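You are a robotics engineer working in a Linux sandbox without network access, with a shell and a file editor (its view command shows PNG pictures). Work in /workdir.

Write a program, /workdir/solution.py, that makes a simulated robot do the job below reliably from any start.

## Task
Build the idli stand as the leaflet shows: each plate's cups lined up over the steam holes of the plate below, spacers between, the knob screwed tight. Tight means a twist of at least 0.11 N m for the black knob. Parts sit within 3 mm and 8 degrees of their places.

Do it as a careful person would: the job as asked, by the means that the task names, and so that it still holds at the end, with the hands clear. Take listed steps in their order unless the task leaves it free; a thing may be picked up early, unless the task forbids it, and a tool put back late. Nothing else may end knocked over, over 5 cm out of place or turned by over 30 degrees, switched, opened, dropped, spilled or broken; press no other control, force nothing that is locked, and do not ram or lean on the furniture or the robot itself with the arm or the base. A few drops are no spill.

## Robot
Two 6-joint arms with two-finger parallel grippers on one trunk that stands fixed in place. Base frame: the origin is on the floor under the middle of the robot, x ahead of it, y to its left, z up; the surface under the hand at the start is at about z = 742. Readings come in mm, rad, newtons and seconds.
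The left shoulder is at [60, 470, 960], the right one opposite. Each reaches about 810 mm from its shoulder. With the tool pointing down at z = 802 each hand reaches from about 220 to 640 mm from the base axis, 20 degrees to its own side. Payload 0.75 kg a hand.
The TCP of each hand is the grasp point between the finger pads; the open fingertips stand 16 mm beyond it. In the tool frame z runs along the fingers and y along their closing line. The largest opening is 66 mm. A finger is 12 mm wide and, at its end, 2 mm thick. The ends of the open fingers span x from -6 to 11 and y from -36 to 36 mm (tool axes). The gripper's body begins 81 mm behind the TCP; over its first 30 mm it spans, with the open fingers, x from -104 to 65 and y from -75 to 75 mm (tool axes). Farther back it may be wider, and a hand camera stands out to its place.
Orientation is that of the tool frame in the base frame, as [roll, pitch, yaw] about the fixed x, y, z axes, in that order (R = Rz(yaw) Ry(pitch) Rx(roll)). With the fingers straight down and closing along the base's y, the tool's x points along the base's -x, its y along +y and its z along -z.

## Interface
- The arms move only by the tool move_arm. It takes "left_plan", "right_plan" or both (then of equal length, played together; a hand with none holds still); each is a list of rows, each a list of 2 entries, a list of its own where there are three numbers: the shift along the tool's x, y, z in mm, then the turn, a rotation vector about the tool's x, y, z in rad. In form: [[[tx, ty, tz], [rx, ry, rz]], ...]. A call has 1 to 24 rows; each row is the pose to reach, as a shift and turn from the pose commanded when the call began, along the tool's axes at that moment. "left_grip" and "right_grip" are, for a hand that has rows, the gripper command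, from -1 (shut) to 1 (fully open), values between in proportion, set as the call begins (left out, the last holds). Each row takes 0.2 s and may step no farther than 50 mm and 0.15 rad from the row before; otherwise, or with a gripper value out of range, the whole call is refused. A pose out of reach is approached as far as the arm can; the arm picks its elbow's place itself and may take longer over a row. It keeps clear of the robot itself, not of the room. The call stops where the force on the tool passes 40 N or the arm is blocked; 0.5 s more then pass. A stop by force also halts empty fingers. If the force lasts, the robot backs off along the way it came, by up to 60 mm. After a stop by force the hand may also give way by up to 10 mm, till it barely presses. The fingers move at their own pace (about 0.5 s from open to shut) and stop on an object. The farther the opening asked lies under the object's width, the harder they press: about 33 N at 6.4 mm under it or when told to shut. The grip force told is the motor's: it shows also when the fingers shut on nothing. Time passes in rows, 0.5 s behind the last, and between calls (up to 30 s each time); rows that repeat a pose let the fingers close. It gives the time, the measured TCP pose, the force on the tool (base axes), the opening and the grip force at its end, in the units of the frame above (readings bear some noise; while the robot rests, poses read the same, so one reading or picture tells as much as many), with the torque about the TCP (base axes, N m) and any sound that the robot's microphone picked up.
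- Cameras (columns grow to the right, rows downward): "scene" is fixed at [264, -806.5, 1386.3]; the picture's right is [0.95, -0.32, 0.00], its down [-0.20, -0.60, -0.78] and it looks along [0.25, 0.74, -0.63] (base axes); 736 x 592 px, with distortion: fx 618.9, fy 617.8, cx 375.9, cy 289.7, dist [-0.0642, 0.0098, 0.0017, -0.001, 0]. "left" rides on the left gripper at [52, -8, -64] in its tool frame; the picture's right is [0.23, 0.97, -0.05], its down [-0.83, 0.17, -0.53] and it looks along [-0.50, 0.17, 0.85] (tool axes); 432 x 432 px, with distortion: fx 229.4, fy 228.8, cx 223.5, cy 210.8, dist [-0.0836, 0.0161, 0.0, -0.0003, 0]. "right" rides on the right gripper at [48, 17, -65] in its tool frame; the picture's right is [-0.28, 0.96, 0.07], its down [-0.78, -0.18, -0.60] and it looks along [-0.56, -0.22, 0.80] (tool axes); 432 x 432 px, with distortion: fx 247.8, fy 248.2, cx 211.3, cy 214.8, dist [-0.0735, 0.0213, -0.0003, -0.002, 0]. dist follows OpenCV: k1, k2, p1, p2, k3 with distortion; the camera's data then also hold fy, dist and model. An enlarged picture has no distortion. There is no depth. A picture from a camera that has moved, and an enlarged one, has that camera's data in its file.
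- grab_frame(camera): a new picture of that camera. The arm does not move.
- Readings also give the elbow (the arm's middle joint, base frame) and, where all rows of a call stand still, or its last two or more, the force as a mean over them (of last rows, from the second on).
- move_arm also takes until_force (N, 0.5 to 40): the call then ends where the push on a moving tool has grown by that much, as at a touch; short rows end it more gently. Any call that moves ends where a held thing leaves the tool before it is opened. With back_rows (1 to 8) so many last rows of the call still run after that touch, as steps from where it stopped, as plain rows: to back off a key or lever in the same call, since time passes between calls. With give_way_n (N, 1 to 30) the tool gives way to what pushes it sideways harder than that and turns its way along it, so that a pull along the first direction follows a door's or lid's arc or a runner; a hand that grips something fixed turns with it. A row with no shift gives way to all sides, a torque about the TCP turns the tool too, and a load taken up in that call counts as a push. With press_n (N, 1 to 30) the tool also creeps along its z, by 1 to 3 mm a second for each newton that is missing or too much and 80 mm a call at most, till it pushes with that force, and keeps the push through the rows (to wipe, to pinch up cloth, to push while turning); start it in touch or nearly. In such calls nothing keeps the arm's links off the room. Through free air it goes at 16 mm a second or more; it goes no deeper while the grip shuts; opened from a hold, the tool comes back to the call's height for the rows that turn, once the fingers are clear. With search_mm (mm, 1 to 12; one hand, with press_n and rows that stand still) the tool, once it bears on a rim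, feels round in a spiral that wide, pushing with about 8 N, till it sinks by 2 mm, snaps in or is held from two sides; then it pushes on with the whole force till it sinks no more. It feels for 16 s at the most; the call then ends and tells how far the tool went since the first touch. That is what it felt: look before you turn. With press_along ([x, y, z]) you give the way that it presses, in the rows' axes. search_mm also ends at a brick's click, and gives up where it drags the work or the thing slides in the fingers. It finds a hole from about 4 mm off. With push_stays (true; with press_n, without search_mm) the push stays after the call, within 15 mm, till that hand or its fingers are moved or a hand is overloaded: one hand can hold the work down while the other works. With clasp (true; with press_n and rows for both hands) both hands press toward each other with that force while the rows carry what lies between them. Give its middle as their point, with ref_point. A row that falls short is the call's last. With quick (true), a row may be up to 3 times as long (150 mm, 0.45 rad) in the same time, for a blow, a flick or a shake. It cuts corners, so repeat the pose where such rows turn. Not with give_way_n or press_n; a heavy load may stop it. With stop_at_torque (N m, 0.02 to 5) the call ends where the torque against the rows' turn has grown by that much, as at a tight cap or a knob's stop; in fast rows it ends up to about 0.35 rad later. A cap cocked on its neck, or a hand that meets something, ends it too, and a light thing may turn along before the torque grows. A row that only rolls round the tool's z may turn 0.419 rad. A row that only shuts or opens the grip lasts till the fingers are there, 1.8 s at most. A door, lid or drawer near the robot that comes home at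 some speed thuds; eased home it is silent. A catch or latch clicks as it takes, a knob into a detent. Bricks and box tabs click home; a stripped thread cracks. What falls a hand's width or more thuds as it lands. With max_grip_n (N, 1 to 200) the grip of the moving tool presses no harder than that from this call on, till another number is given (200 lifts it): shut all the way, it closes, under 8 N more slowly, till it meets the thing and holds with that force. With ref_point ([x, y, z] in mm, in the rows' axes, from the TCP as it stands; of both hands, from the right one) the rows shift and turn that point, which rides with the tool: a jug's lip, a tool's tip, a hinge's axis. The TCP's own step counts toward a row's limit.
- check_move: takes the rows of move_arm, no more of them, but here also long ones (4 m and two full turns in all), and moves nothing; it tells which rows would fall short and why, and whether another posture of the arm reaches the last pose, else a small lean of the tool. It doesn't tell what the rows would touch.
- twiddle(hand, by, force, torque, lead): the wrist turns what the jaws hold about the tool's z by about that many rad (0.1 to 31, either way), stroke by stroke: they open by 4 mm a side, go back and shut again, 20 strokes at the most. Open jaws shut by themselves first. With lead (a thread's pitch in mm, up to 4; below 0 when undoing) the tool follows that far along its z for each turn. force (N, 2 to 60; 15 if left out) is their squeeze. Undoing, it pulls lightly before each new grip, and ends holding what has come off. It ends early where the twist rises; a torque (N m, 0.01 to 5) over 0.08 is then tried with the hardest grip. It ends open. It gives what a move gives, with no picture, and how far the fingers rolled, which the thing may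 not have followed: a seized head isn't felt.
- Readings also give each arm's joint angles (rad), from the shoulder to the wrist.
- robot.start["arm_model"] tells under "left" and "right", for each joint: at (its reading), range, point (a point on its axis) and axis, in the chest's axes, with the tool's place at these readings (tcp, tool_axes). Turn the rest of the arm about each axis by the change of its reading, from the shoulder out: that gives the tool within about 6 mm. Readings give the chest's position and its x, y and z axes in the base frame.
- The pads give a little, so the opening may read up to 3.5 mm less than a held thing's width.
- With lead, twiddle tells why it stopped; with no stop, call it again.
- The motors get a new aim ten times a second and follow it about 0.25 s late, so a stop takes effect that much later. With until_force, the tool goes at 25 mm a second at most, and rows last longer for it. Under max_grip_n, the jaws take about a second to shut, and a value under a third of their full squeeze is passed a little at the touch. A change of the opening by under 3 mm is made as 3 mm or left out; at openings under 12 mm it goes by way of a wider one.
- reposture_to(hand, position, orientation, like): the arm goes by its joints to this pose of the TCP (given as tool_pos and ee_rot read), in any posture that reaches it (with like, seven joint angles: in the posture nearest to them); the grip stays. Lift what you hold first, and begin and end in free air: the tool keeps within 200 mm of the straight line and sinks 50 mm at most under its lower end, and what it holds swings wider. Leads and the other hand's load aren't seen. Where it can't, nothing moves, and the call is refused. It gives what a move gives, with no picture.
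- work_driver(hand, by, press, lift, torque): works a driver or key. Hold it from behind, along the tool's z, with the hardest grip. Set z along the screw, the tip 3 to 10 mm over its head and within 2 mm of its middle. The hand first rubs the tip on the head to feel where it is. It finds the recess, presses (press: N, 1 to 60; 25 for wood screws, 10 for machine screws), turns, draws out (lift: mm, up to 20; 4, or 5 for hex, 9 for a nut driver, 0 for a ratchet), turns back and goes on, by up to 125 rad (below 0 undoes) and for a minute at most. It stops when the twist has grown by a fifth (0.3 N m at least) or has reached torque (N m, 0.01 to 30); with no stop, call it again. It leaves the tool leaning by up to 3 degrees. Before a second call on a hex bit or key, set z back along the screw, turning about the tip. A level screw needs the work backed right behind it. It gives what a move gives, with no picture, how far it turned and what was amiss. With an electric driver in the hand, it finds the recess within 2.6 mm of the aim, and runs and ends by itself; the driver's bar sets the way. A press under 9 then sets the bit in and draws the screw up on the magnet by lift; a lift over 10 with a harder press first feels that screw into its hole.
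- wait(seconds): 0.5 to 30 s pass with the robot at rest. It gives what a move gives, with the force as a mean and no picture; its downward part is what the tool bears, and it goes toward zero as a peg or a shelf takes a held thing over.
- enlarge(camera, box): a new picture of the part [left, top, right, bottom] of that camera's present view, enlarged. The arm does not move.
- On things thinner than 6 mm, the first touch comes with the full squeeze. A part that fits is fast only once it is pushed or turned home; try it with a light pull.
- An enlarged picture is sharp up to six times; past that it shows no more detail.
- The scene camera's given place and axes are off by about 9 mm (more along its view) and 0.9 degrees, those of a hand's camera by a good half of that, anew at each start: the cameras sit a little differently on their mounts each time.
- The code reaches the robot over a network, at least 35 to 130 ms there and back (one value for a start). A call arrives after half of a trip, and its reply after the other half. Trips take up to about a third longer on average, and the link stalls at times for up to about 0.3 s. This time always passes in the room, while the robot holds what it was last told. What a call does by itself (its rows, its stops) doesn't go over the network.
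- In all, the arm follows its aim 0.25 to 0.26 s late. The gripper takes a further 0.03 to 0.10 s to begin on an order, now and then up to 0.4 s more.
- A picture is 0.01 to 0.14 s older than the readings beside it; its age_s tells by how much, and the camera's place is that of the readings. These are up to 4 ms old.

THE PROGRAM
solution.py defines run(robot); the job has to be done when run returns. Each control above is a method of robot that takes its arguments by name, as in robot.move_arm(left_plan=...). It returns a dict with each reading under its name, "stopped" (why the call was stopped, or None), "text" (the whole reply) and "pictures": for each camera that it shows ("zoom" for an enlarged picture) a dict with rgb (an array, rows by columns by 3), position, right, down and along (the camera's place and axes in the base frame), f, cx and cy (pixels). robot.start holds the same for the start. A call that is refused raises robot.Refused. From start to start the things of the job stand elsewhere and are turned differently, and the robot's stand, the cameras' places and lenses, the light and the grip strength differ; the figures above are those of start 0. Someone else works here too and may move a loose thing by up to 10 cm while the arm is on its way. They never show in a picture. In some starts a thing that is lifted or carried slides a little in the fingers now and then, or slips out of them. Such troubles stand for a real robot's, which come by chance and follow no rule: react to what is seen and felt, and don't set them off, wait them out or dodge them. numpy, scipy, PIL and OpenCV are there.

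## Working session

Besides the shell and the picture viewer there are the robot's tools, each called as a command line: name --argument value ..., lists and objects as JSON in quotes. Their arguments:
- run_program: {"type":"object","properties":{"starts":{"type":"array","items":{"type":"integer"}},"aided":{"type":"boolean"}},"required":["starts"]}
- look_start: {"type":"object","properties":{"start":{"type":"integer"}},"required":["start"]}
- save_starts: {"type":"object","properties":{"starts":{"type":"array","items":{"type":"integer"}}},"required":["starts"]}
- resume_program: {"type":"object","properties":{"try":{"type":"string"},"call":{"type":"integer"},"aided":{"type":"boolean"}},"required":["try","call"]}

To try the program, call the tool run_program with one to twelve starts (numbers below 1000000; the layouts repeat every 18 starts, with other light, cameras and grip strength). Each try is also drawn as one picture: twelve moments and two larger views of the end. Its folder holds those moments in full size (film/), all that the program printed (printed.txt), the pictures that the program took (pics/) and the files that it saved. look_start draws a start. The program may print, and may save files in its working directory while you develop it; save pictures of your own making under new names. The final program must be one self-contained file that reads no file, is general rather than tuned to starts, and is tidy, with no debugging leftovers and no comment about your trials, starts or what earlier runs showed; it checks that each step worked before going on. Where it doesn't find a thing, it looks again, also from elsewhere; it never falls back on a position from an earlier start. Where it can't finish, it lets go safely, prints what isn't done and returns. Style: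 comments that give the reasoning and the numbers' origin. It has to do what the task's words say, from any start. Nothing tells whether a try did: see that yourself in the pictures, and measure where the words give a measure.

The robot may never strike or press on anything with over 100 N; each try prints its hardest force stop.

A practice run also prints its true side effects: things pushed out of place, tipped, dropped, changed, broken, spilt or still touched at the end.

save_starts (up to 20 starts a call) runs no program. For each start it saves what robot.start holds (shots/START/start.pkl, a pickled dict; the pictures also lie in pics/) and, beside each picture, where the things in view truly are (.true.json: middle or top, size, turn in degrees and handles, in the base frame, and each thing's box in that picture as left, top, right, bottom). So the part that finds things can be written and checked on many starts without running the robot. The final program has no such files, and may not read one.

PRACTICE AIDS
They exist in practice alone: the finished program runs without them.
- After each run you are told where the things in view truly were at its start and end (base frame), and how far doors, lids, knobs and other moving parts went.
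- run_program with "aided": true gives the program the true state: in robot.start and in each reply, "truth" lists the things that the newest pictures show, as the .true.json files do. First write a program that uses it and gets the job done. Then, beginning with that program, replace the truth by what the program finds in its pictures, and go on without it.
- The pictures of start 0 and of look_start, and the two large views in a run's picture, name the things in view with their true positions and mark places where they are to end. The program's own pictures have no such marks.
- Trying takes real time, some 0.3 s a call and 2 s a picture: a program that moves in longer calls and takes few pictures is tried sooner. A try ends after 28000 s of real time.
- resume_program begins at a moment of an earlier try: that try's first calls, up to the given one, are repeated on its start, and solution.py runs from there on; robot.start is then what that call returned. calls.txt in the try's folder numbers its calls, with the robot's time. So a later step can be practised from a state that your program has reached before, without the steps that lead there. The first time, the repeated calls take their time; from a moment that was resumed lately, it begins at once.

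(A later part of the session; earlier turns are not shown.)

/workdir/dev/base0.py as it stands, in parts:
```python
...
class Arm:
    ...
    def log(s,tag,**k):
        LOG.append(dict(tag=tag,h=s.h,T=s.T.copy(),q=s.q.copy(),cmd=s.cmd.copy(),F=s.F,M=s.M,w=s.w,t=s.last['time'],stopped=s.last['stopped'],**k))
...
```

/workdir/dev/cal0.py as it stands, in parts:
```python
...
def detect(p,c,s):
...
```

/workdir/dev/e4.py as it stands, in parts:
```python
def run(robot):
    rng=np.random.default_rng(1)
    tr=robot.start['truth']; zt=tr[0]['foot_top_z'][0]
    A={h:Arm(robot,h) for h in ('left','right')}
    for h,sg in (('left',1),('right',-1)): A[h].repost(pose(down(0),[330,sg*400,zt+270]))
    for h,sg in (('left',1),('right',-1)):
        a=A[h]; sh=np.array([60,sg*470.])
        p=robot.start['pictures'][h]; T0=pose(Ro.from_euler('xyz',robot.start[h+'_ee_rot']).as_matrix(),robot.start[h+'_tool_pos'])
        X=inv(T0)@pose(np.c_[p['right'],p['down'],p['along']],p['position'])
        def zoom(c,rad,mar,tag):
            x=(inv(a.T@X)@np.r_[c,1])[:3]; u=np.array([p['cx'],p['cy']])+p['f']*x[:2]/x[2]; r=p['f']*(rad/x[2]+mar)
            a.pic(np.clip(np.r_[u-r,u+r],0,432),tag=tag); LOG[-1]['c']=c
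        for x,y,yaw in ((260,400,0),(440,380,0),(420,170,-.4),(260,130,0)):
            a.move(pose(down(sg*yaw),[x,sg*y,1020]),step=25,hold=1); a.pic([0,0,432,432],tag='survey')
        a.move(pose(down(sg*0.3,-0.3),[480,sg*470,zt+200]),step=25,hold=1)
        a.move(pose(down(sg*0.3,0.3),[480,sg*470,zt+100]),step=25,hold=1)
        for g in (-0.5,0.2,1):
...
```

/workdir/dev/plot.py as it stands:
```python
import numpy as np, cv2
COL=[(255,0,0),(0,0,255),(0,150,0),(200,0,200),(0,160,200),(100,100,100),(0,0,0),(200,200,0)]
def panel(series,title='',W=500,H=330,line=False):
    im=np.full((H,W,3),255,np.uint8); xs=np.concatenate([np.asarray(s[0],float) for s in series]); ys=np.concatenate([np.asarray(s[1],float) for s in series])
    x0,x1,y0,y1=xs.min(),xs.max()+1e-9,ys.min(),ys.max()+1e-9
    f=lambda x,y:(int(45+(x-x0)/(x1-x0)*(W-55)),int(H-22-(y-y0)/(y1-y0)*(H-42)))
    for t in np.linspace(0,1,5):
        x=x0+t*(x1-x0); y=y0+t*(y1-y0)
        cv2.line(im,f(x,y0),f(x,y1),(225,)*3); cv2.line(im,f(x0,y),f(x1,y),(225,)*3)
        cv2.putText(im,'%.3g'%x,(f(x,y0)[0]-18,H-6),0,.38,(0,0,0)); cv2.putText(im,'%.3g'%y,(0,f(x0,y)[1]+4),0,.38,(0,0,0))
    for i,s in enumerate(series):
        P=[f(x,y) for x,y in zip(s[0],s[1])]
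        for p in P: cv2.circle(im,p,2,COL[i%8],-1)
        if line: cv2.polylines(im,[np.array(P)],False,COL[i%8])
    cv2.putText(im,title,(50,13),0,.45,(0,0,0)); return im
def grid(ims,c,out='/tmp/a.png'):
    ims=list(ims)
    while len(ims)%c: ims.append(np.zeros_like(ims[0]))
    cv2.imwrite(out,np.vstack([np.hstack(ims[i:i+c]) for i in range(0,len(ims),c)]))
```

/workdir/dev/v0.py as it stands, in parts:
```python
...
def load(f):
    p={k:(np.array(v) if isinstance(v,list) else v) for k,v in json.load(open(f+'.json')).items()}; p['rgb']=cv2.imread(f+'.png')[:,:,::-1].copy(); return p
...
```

View /tmp/a.png

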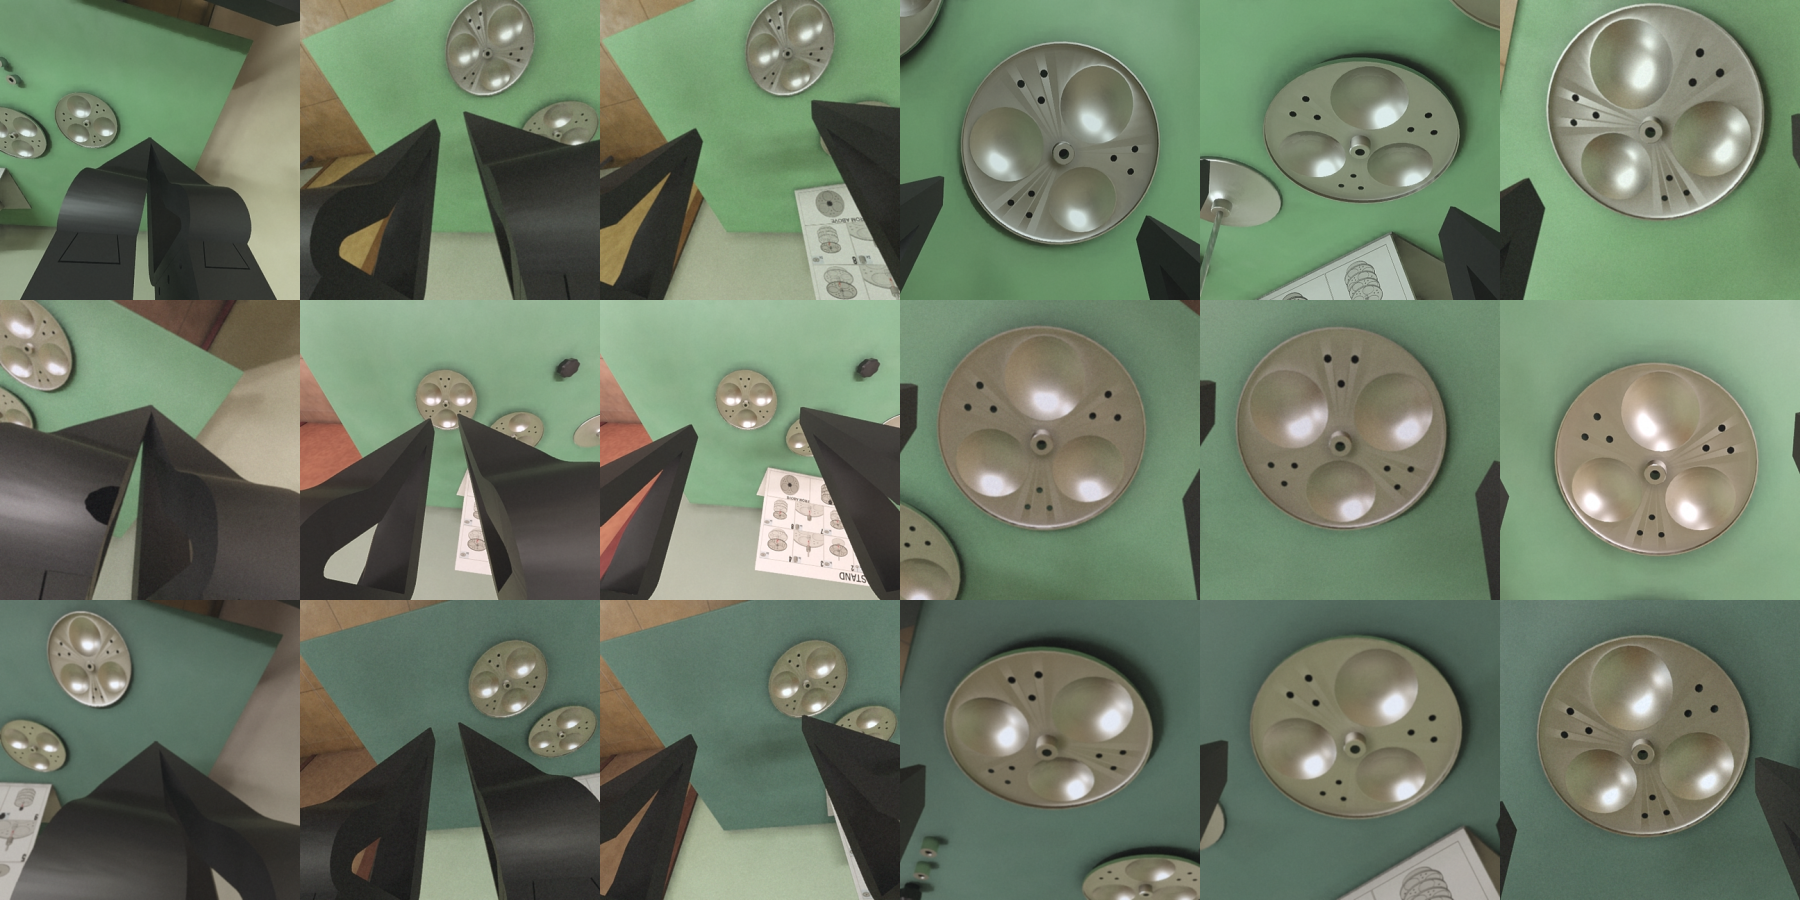

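```bash
cd /workdir/dev && rm -f /tmp/a.png; python3 -c "
from base0 import *
from plot import *
ims=[]
for s in (1,9,13):
    st,L=pickle.load(open(f'../runs/006_start{s}/log.pkl','rb'))
    g=lambda t:[l['pic']['rgb'] for l in L if l['tag']==t]
    T=g('tip'); 
    ims+=[cv2.resize(i[:,:,::-1],(250,250),interpolation=cv2.INTER_AREA) for i in [T[0],T[4],T[5],T[6],T[10],T[11],g('survey')[3]]+g('foot')[-3:]+g('spacer')[::2]+g('knob')[-1:]+g('survey')[6:7]]
    print(len(ims),max(np.linalg.norm(l['T'][:3,3]-l['cmd'][:3,3]) for l in L),[l['w'] for l in L if l['tag']=='fingers'])
grid(ims,7)
"
```

```text
14 23.38719023872753 [16.7, 39.6, 65.7, 16.2, 39.3, 65.9]
28 23.54611744811069 [16.7, 39.8, 65.6, 16.8, 39.8, 65.8]
42 22.15754107911624 [16.8, 39.8, 65.8, 16.0, 40.0, 66.0]
```

View /tmp/a.png

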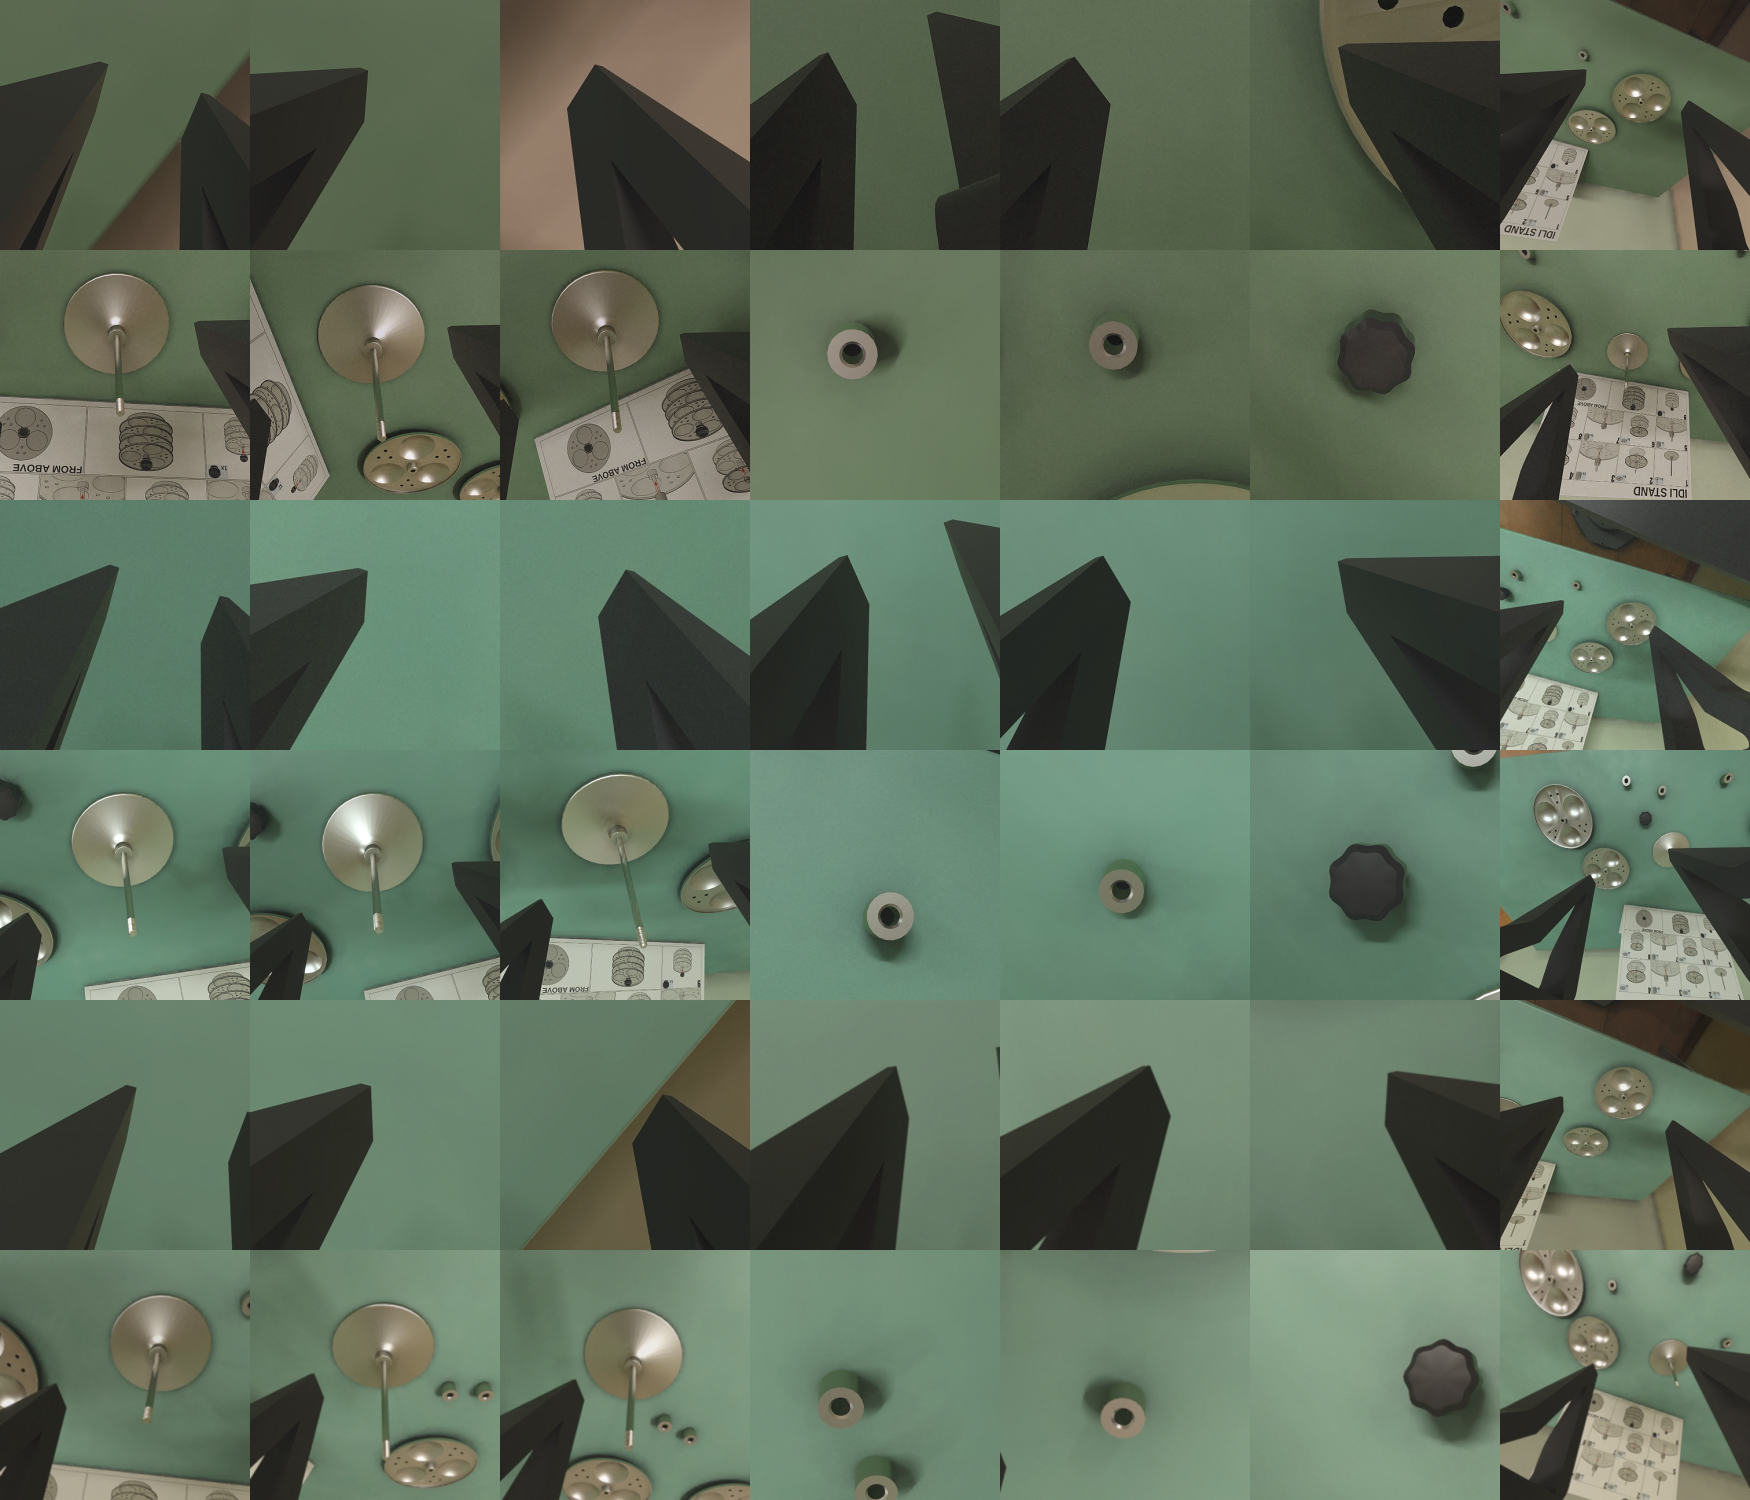

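```bash
mkdir -p /workdir/src && cd /workdir/src && cat > 10_geom.py <<'EOF'
import itertools

import cv2
import numpy as np
from scipy import ndimage
from scipy.optimize import least_squares
from scipy.spatial.transform import Rotation

# ---------------------------------------------------------------- geometry
# Poses are 4 x 4 matrices in the base frame; lengths are mm, angles rad.

UP = np.array([0.0, 0.0, 1.0])


def rot(vector):
    return Rotation.from_rotvec(np.asarray(vector, float)).as_matrix()


def rotvec(matrix):
    return Rotation.from_matrix(matrix[:3, :3]).as_rotvec()


def rot_y(angle):
    c, s = np.cos(angle), np.sin(angle)
    return np.array([[c, 0, s], [0, 1, 0], [-s, 0, c]])


def rot_z(angle):
    c, s = np.cos(angle), np.sin(angle)
    return np.array([[c, -s, 0], [s, c, 0], [0, 0, 1]])


def pose(rotation, position):
    result = np.eye(4)
    result[:3, :3], result[:3, 3] = rotation, position
    return result


def inverse(frame):
    return pose(frame[:3, :3].T, -frame[:3, :3].T @ frame[:3, 3])


def apply(frame, points):
    return np.asarray(points, float) @ frame[:3, :3].T + frame[:3, 3]


def shifted(frame, shift):
    return pose(frame[:3, :3], frame[:3, 3] + shift)


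def nudged(frame, step):
    """The frame moved by step = (shift, rotation vector) in its own axes."""
    return frame @ pose(rot(step[3:]), step[:3])


def length(vectors):
    return np.linalg.norm(vectors, axis=-1)


def unit(vectors):
    return vectors / np.maximum(length(vectors), 1e-9)[..., None]


def wrap(angle, period=2 * np.pi):
    return (angle + period / 2) % period - period / 2


def bearing(vector):
    return np.arctan2(vector[1], vector[0])


def lean(frame):
    """Angle between a frame's z axis and the vertical."""
    return np.arccos(np.clip(frame[2, 2], -1, 1))


def pointing_down(yaw, tilt=0.0):
    """Tool axes for fingers that point down and by `tilt` towards the bearing
    `yaw`. The closing line stays level; the camera looks towards `yaw`."""
    return rot_z(yaw) @ rot_y(np.pi - tilt)


class Chain:
    """One arm's kinematics: waist, shoulder, elbow and a spherical wrist.
    Lengths and joint ranges come from the robot's arm model."""

    def __init__(self, start, hand):
        model = start["arm_model"][hand]
        shoulder, elbow, wrist = np.array(model["point"])[[1, 3, 5]]
        self.shoulder = shoulder + start["chest position"]
        self.upper = length(elbow - shoulder)
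        self.fore = length(wrist - elbow)
        self.hand = length(model["tcp"] - wrist)
        # The upper arm is cranked: it leans more than its joint angle says.
        self.crank = np.arccos((elbow - shoulder)[2] / self.upper) - model["at"][1]
        self.ranges = np.array(model["range"])[[0, 1, 3, 4, 5, 6]]

    def forward(self, q):
        waist = rot_z(q[0])
        fore = waist @ rot_y(q[1] + q[2])
        tool = fore @ rot_z(q[3]) @ rot_y(q[4]) @ rot_z(q[5])
        elbow = self.shoulder + self.upper * (waist @ rot_y(q[1] + self.crank))[:, 2]
        return pose(tool, elbow + self.fore * fore[:, 2] + self.hand * tool[:, 2])

    def joints(self, tool):
        """Elbow-up joint angles; out of reach, those of the stretched arm."""
        wrist = tool[:3, 3] - self.hand * tool[:3, 2] - self.shoulder
        cosine = (wrist @ wrist - self.upper**2 - self.fore**2) / (2 * self.upper * self.fore)
        bend = np.arccos(np.clip(cosine, -1, 1))
        upper = np.arctan2(length(wrist[:2]), wrist[2]) - np.arctan2(
            self.fore * np.sin(bend), self.upper + self.fore * np.cos(bend))
        waist = bearing(wrist)
        rest = (rot_z(waist) @ rot_y(upper + bend)).T @ tool[:3, :3]
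        return np.array([waist, upper - self.crank, bend + self.crank,
                         np.arctan2(rest[1, 2], rest[0, 2]),
                         np.arccos(np.clip(rest[2, 2], -1, 1)),
                         np.arctan2(rest[2, 1], -rest[2, 0])])

    def slack(self, q):
        """How far (rad) the joints are from their ends and from the singular
        postures, a straight elbow and a straight wrist."""
        ends = min((q - self.ranges[:, 0]).min(), (self.ranges[:, 1] - q).min())
        return min(ends - 0.1, q[2] - self.crank - 0.35, q[4] - 0.25)

EOF
cat > 20_view.py <<'EOF'

# ------------------------------------------------------------------ vision

def ring(radius, height, count=48, centre=(0, 0), span=(0, 2 * np.pi)):
    """Outline of a level circle or arc. An outline is an array of short
    strokes: rows of (a point, a second point a little along the edge)."""
    angle = np.linspace(*span, count, endpoint=False)[:, None] + [0, 1e-3]
    radius = radius(angle) if callable(radius) else radius
    return np.stack([centre[0] + radius * np.cos(angle), centre[1] + radius * np.sin(angle),
                     np.full(angle.shape, float(height))], axis=-1)


def line(first, last, count=16):
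    share = np.linspace(0.08, 0.92, count)[:, None] + [0, 1e-3]
    return np.array(first, float) + share[..., None] * np.subtract(last, first)


def flanks(radius, low, high, towards, count=16):
    """The two silhouette lines of an upright cylinder seen from a bearing."""
    side = radius * np.array([-np.sin(towards), np.cos(towards), 0])
    return np.vstack([line(sign * side + low * UP, sign * side + high * UP, count)
                      for sign in (-1, 1)])


class View:
    """An enlarged (hence undistorted) picture and the camera's true pose."""

    def __init__(self, picture, camera):
        self.camera = camera
        self.focal = picture["f"]
        self.centre = np.array([picture["cx"], picture["cy"]])
        self.size = np.array(picture["rgb"].shape[1::-1])
        # Logarithms make contrasts independent of exposure and colour cast;
        # the 12 grey levels added keep the grain in black areas small.
        self.log = np.log(cv2.GaussianBlur(picture["rgb"].astype(np.float32), (0, 0), 0.9) + 12)
        self.light = self.log.mean(axis=2)
        self.redness = cv2.GaussianBlur(self.log[..., 0] - self.log[..., 1], (0, 0), 0.8)
        self._tensor = None

    def pixels(self, points):
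        local = apply(inverse(self.camera), points)
        return self.centre + self.focal * local[..., :2] / np.maximum(local[..., 2:], 1.0)

    def rays(self, pixels):
        """Directions in the camera's own axes."""
        flat = (np.asarray(pixels, float) - self.centre) / self.focal
        return np.concatenate([flat, np.ones_like(flat[..., :1])], axis=-1)

    def on_level(self, pixels, height):
        ray, eye = self.rays(pixels) @ self.camera[:3, :3].T, self.camera[:3, 3]
        return eye + ray * (height - eye[2]) / np.minimum(ray[..., 2:], -1e-3)

    def per_mm(self, point):
        return self.focal / max(apply(inverse(self.camera), point)[2], 1.0)

    def shows(self, pixels, border=3):
        return ((pixels > border) & (pixels < self.size - 1 - border)).all(axis=-1)

    @staticmethod
    def sample(image, pixels):
        return ndimage.map_coordinates(image, [pixels[..., 1], pixels[..., 0]], order=1,
                                       mode="nearest")

    def edge_tensor(self):
        """Edge energy and its direction as (cos, sin) of the doubled angle.
        Steel mirrors its surroundings, so an edge's sign is of no use, and
        some edges show in colour only."""
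        if self._tensor is None:
            parts = np.zeros((3,) + self.light.shape, np.float32)
            for image in (self.light, 1.5 * self.redness):
                down, right = np.gradient(image)
                parts += [right**2 + down**2, right**2 - down**2, 2 * right * down]
            self._tensor = parts, 6 * np.median(parts[0]) + 1e-5
        return self._tensor

    def strokes(self, outline):
        """Pixels and unit normals of an outline given in the base frame."""
        ends = self.pixels(outline)
        along = unit(ends[:, 1] - ends[:, 0])
        return ends[:, 0], np.column_stack([-along[:, 1], along[:, 0]])

    def agreement(self, outline, shifts=np.zeros((1, 2))):
        """For each shift in the picture, how well an outline lies on edges of
        its own direction: 1 if all of it does, about 0 by chance."""
        (energy, cos2, sin2), grain = self.edge_tensor()
        pixels, normal = self.strokes(outline)
        spots = np.rint(pixels + shifts[:, None]).astype(int)
        x, y = np.moveaxis(np.clip(spots, 0, self.size - 1), -1, 0)
        nx, ny = normal.T
        match = (cos2[y, x] * (nx**2 - ny**2) + sin2[y, x] * 2 * nx * ny) / (energy[y, x] + grain)
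        return (match * self.shows(spots)).mean(axis=1)

    def best_shift(self, outline, reach):
        steps = np.arange(-reach, reach + 0.1, max(1.5, reach / 40))
        shifts = np.stack(np.meshgrid(steps, steps), axis=-1).reshape(-1, 2)
        shifts = shifts[length(shifts) <= reach + 1.1]
        return shifts[self.agreement(outline, shifts).argmax()]

    def nearest_edges(self, outline, reach):
        """For each stroke the edge pixel across it, its normal and a weight."""
        (energy, cos2, sin2), grain = self.edge_tensor()
        pixels, normal = self.strokes(outline)
        steps = np.linspace(-reach, reach, 25)
        spots = pixels[:, None] + steps[:, None] * normal[:, None]
        nx, ny = normal.T[:, :, None]
        across = np.maximum(self.sample(cos2, spots) * (nx**2 - ny**2)
                            + self.sample(sin2, spots) * 2 * nx * ny, 0)
        across = ndimage.gaussian_filter1d(across, 0.6 / (steps[1] - steps[0]), axis=1)
        peak = np.zeros(across.shape, bool)
        peak[:, 1:-1] = (across[:, 1:-1] > across[:, :-2]) & (across[:, 1:-1] >= across[:, 2:])
        best = (peak * np.sqrt(across) * np.exp(-(steps / reach)**2)).argmax(axis=1)
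        rows = np.arange(len(best))
        strength = across[rows, best] * peak[rows, best] * self.shows(pixels)
        return spots[rows, best], normal, strength / (strength + grain)

    def fit(self, outline, frame, spread, reach):
        """Moves `frame`, in which `outline` is given, until the outline lies on
        the picture's edges. `spread` is the doubt about each of the frame's six
        freedoms (0 holds one fixed), `reach` how many mm to search. Returns the
        new frame and its agreement."""
        spread = np.asarray(spread, float)
        basis = np.diag(spread)[:, spread > 0]

        def drawn(x):
            return self.pixels(apply(nudged(frame, basis @ x), outline[:, 0]))

        x = np.zeros(basis.shape[1])
        start = apply(frame, outline)
        goal = drawn(x) + self.best_shift(start, reach * self.per_mm(start[:, 0].mean(axis=0)))
        x = least_squares(lambda x: np.r_[(drawn(x) - goal).mean(axis=0), 0.3 * x], x).x
        for window in (5, 3, 2):
            edge, normal, weight = self.nearest_edges(apply(nudged(frame, basis @ x), outline), window)

            def misfit(x):
                gap = ((drawn(x) - edge) * normal).sum(axis=1)
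                return np.r_[weight * gap / np.sqrt(1 + (2.5 * gap / window)**2), x]

            x = least_squares(misfit, x, max_nfev=12).x
        frame = nudged(frame, basis @ x)
        return frame, self.agreement(apply(frame, outline))[0]

    def dark_spots(self, width):
        """Middles of compact spots of about `width` pixels that are darker in
        red than all round them: holes show black or the table's green."""
        red = self.log[..., 0]
        size = int(2.6 * width) | 1
        depth = cv2.morphologyEx(red, cv2.MORPH_BLACKHAT, np.ones((size, size), np.uint8))
        spots = []
        # Several thresholds, so that a hole still parts from a shadow near it.
        for level in (0.5, 0.33, 0.2):
            count, labels, stats, middles = cv2.connectedComponentsWithStats(
                (depth > level).astype(np.uint8))
            for index in range(1, count):
                x, y, w, h, area = stats[index]
                if not 0.08 * width**2 < area < 5 * width**2 or area < 4:
                    continue
                if any(length(middles[index] - spot) < 0.7 * width for spot in spots):
                    continue
                rows, columns = np.nonzero(labels[y:y + h, x:x + w] == index)
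                variances = np.linalg.eigvalsh(np.cov(columns, rows)) + 1 / 12
                # A full ellipse has the area 4 pi times its two deviations.
                if area > 0.85 * 4 * np.pi * np.sqrt(variances.prod()) \
                        and variances[1] < 16 * variances[0]:
                    weight = np.minimum(depth[rows + y, columns + x] - level, 0.15)
                    spots.append(np.array([x, y]) + weight @ np.c_[columns, rows] / weight.sum())
        return np.array(spots).reshape(-1, 2)

EOF
cd ../dev && cat > lib.py <<'EOF'
import glob,pickle,sys
for _f in sorted(glob.glob('/workdir/src/[1-8]*.py')): exec(compile(open(_f).read(),_f,'exec'))
from plot import *
np.set_printoptions(precision=2,suppress=True,linewidth=200)
def camT(p): return pose(Rotation.from_matrix(np.c_[p['right'],p['down'],p['along']]).as_matrix(),p['position'])
def draw(rgb,view=None,outs=(),pts=(),size=432,text=''):
    k=size/rgb.shape[1]; im=cv2.resize(np.ascontiguousarray(rgb[:,:,::-1]),None,fx=k,fy=k,interpolation=cv2.INTER_AREA if k<1 else cv2.INTER_CUBIC)
    for i,o in enumerate(outs):
        for u in view.pixels(o[:,0] if o.ndim==3 else o):
            if np.abs(u).max()<5000: cv2.circle(im,tuple(int(round(16*v)) for v in (u+.5)*k-.5),10,[(0,0,255),(0,255,255),(255,0,0),(255,0,255)][i%4],-1,cv2.LINE_AA,4)
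    for u in pts: cv2.circle(im,tuple(int(v) for v in (np.array(u)+.5)*k),5,(255,255,0),1)
    cv2.putText(im,text,(2,12),0,.42,(0,255,255)); return im
EOF
cat > fing.py <<'EOF'
from lib import *
import cal0
D={}
for s in (1,2,9,13,15):
    st,L=pickle.load(open(f'../runs/006_start{s}/log.pkl','rb')); sc=st['truth'][0]['size'][2]/137
    O=[];Tp=[]
    for l in L:
        if l['tag']=='cal':
            r=cal0.detect(l['pic'],l['c'],sc)
            if r is None: print('miss'); continue
            T=r[0].copy(); T[:3,3]/=sc; O.append(dict(h=l['h'],T=l['T'],C=camT(l['pic']),Tp=T,c=tuple(l['c'])))
        if l['tag']=='tip' and l['w']>30:
            g=cv2.GaussianBlur(l['pic']['rgb'][:,:,1].astype(np.float32),(0,0),1); lo=np.percentile(g,10); hi=np.percentile(g,70)
            m=(g<lo+0.62*(hi-lo)).astype(np.uint8); c=max(cv2.findContours(m,cv2.RETR_EXTERNAL,cv2.CHAIN_APPROX_NONE)[0],key=cv2.contourArea)
            P=cv2.approxPolyDP(c,1.6,True)[:,0].astype(float); inner=[i for i,p in enumerate(P) if p.min()>8 and p.max()<423]
            if len(inner)!=3: continue
            while not(P[0].min()<=8 or P[0].max()>=423) or (P[1].min()<=8 or P[1].max()>=423): P=np.roll(P,1,0)
            P=P[:5]
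            if length(P[1]-P[2])>length(P[2]-P[3]): P=P[::-1]
            v=View(l['pic'],np.eye(4)); Tp.append(dict(h=l['h'],w=l['w'],side=l['side'],rays=v.rays(P)))
    del st['pictures']; D[s]=(st,O,Tp); print(s,len(O),len(Tp))
pickle.dump(D,open('fing.pkl','wb'))
EOF
python3 fing.py
cat > fing2.py <<'EOF'
from lib import *
D=pickle.load(open('fing.pkl','rb'))
for s,(st,O,Tp) in D.items():
  for h in ('left','right'):
    ch=Chain(st,h); o=[v for v in O if v['h']==h]; sc=(st['truth'][0]['size'][2]/137+st['truth'][0]['size'][0]/108+st['truth'][1]['size'][0]/148)/3
    X=inverse(o[0]['T'])@o[0]['C']; Q=[ch.joints(v['T']) for v in o]; keys=sorted(set(v['c'] for v in o))
    def f(x):
        r=[]
        for v,q in zip(o,Q):
            T=v['Tp'].copy(); T[:3,3]*=sc+x[12]; W=ch.forward(q+x[:6])@nudged(X,x[6:12])@T; j=keys.index(v['c']); w=x[14+3*j:17+3*j]
            y0=[bearing((u['C']@u['Tp'])[:,0]) for u in o if u['c']==v['c']][0]
            r+=[(W[:3,3]-v['c']-[w[0],w[1],x[13]])/0.25,W[:2,2]/0.002,[wrap(bearing(W[:,0])-y0-w[2],2*np.pi/3)/0.002]]
        return np.r_[np.concatenate(r),x/sig]
    sig=np.r_[[.05]*5,1e-5,[8]*3,[.03]*3,.001,10,[20,20,1]*2]
    r=least_squares(f,np.zeros(20),x_scale=sig); x=r.x; C=nudged(X,x[6:12])
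    t=[v for v in Tp if v['h']==h]; out=f'{s} {h[0]} rms {np.sqrt((r.fun**2).mean()):.2f} dz {x[13]:.1f} n{len(t)} '
    if len(set(v['side'] for v in t))==2:
        def g(y):
            C2=pose(rot_z(y[9]),[0,0,0])@C; r=[]
            for v in t:
                P=y[:9].reshape(3,3)*[1,v['side'],1]+[0,v['side']*v['w']/2,0]; Y=apply(inverse(C2),P); r.append((Y-v['rays'][1:4]*Y[:,2:]).ravel())
                for k,d,e in ((0,y[10:12],0),(2,y[12:14],4)):
                    Y=apply(inverse(C2),P[k]+20*np.array([d[0],d[1]*v['side'],-1])); r.append([Y@unit(np.cross(v['rays'][e],v['rays'][k+1]))])
            return np.r_[np.concatenate(r),y[4]*10]
        r2=least_squares(g,np.r_[5,2,16,5,0,16,-5,0,16,0,.3,.1,-.3,0]); out+=f'{np.sqrt((r2.fun**2).mean()):.2f} {r2.x}'
    print(out)
EOF
python3 fing2.py
```

```text
1 26 2
2 26 6
9 26 3
13 26 3
15 26 6
1 l rms 0.63 dz -0.8 n0 
1 r rms 0.43 dz 0.4 n2 
2 l rms 0.72 dz 1.9 n3 0.11 [ 9.23  1.22 13.43  8.86 -0.   13.99  0.1  -0.69 12.49  0.07  0.22  0.4  -0.35  0.1 ]
2 r rms 1.11 dz 1.4 n3 0.05 [ 9.41  1.01 12.77  8.64 -0.   14.26 -0.39 -0.64 13.01  0.    0.21  0.43 -0.35  0.09]
9 l rms 0.59 dz 1.8 n3 0.05 [ 8.13  1.79 16.69  8.35  0.   16.15 -1.29 -0.16 15.87 -0.03  0.23  0.37 -0.35  0.1 ]
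9 r rms 0.50 dz 1.1 n0 
13 l rms 0.81 dz 2.2 n1 
13 r rms 0.58 dz 1.1 n2 
15 l rms 0.50 dz 0.4 n3 0.05 [ 8.49  1.31 16.13  8.19  0.   16.5  -1.16 -0.4  15.78 -0.02  0.22  0.4  -0.37  0.1 ]
15 r rms 0.62 dz 2.4 n3 0.07 [ 8.51  1.34 15.2   8.25 -0.   15.52 -0.92 -0.44 14.64  0.01  0.22  0.4  -0.34  0.09]
```

```bash
cd /workdir/dev && cat > cal3.py <<'EOF'
from lib import *
data=pickle.load(open('cal.pkl','rb'))
for s,(st,O) in data.items():
  for h in ('left','right'):
    ch=Chain(st,h); o=[v for v in O if v['h']==h]; sc=st['truth'][0]['size'][2]/139
    Xs=[inverse(v['T'])@camT(v['pic']) for v in o]; X=pose(Rotation.from_matrix([x[:3,:3] for x in Xs]).mean().as_matrix(),np.mean([x[:3,3] for x in Xs],0))
    sg=np.array([-1,1,1,-1,1,-1]) if h=='left' else 1
    Qs=dict(tool=np.array([ch.joints(v['T']) for v in o]),cam=np.array([ch.joints(camT(v['pic'])@inverse(X)) for v in o]),jnt=np.array([v['q']*sg for v in o]))
    Qs['tj']=np.array([ch.joints(pose(Rotation.from_matrix([v['T'][:3,:3],ch.forward(q)[:3,:3]]).mean().as_matrix(),v['T'][:3,3])) for v,q in zip(o,Qs['jnt'])])
    keys=sorted(set(tuple(v['c']) for v in o)); out=f'{s} {h[0]} '
    for name,Q in Qs.items():
      def f(x):
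        r=[]
        for v,q in zip(o,Q):
            T=v['Tp'].copy(); T[:3,3]*=1+x[12]; W=ch.forward(q+x[:6])@nudged(X,x[6:12])@T; j=keys.index(tuple(v['c'])); w=x[14+3*j:17+3*j]
            r+=[(W[:3,3]-v['c']-[w[0],w[1],x[13]])/0.25,W[:2,2]/0.002,[wrap(bearing(W[:,0])-y0[j]-w[2],2*np.pi/3)/0.002]]
        return np.r_[np.concatenate(r),x/sig]
      y0=[[bearing((camT(u['pic'])@u['Tp'])[:,0]) for u in o if tuple(u['c'])==k][0] for k in keys]
      sig=np.r_[[.05]*5,1e-5,[8]*3,[.03]*3,.03,10,[20,20,1]*2]
      r=least_squares(f,np.zeros(20),x_scale=sig); out+=f' {name} {r.fun[:-20].reshape(-1,6).std(0)*[.25,.25,.25,2,2,2]}'
    print(out)
EOF
python3 cal3.py
```

```text
0 l  tool [0.19 0.2  0.33 2.05 2.09 0.89] cam [0.2  0.21 0.32 2.14 2.1  0.61] jnt [0.41 0.37 0.5  2.23 2.26 1.04] tj [0.18 0.2  0.33 2.08 2.16 0.79]
0 r  tool [0.21 0.18 0.18 1.35 1.53 0.55] cam [0.26 0.15 0.15 1.41 1.4  0.42] jnt [0.41 0.37 0.28 1.73 1.45 0.88] tj [0.21 0.18 0.19 1.46 1.45 0.59]
7 l  tool [0.15 0.19 0.15 1.47 1.21 0.53] cam [0.13 0.15 0.17 1.23 1.06 0.35] jnt [0.36 0.39 0.34 1.39 1.33 0.99] tj [0.13 0.18 0.16 1.34 1.2  0.6 ]
7 r  tool [0.24 0.21 0.26 1.71 1.59 0.72] cam [0.18 0.18 0.27 1.6  1.25 0.39] jnt [0.39 0.39 0.36 1.91 1.45 1.18] tj [0.24 0.2  0.26 1.7  1.48 0.73]
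14 l  tool [0.17 0.18 0.18 1.09 1.53 0.68] cam [0.15 0.16 0.12 1.06 1.23 0.36] jnt [0.37 0.35 0.35 1.36 1.48 0.81] tj [0.16 0.15 0.18 1.19 1.42 0.57]
14 r  tool [0.24 0.25 0.18 1.4  1.24 0.9 ] cam [0.24 0.22 0.16 1.3  1.03 0.52] jnt [0.45 0.46 0.35 1.58 1.23 0.87] tj [0.24 0.25 0.17 1.34 1.18 0.7 ]
```

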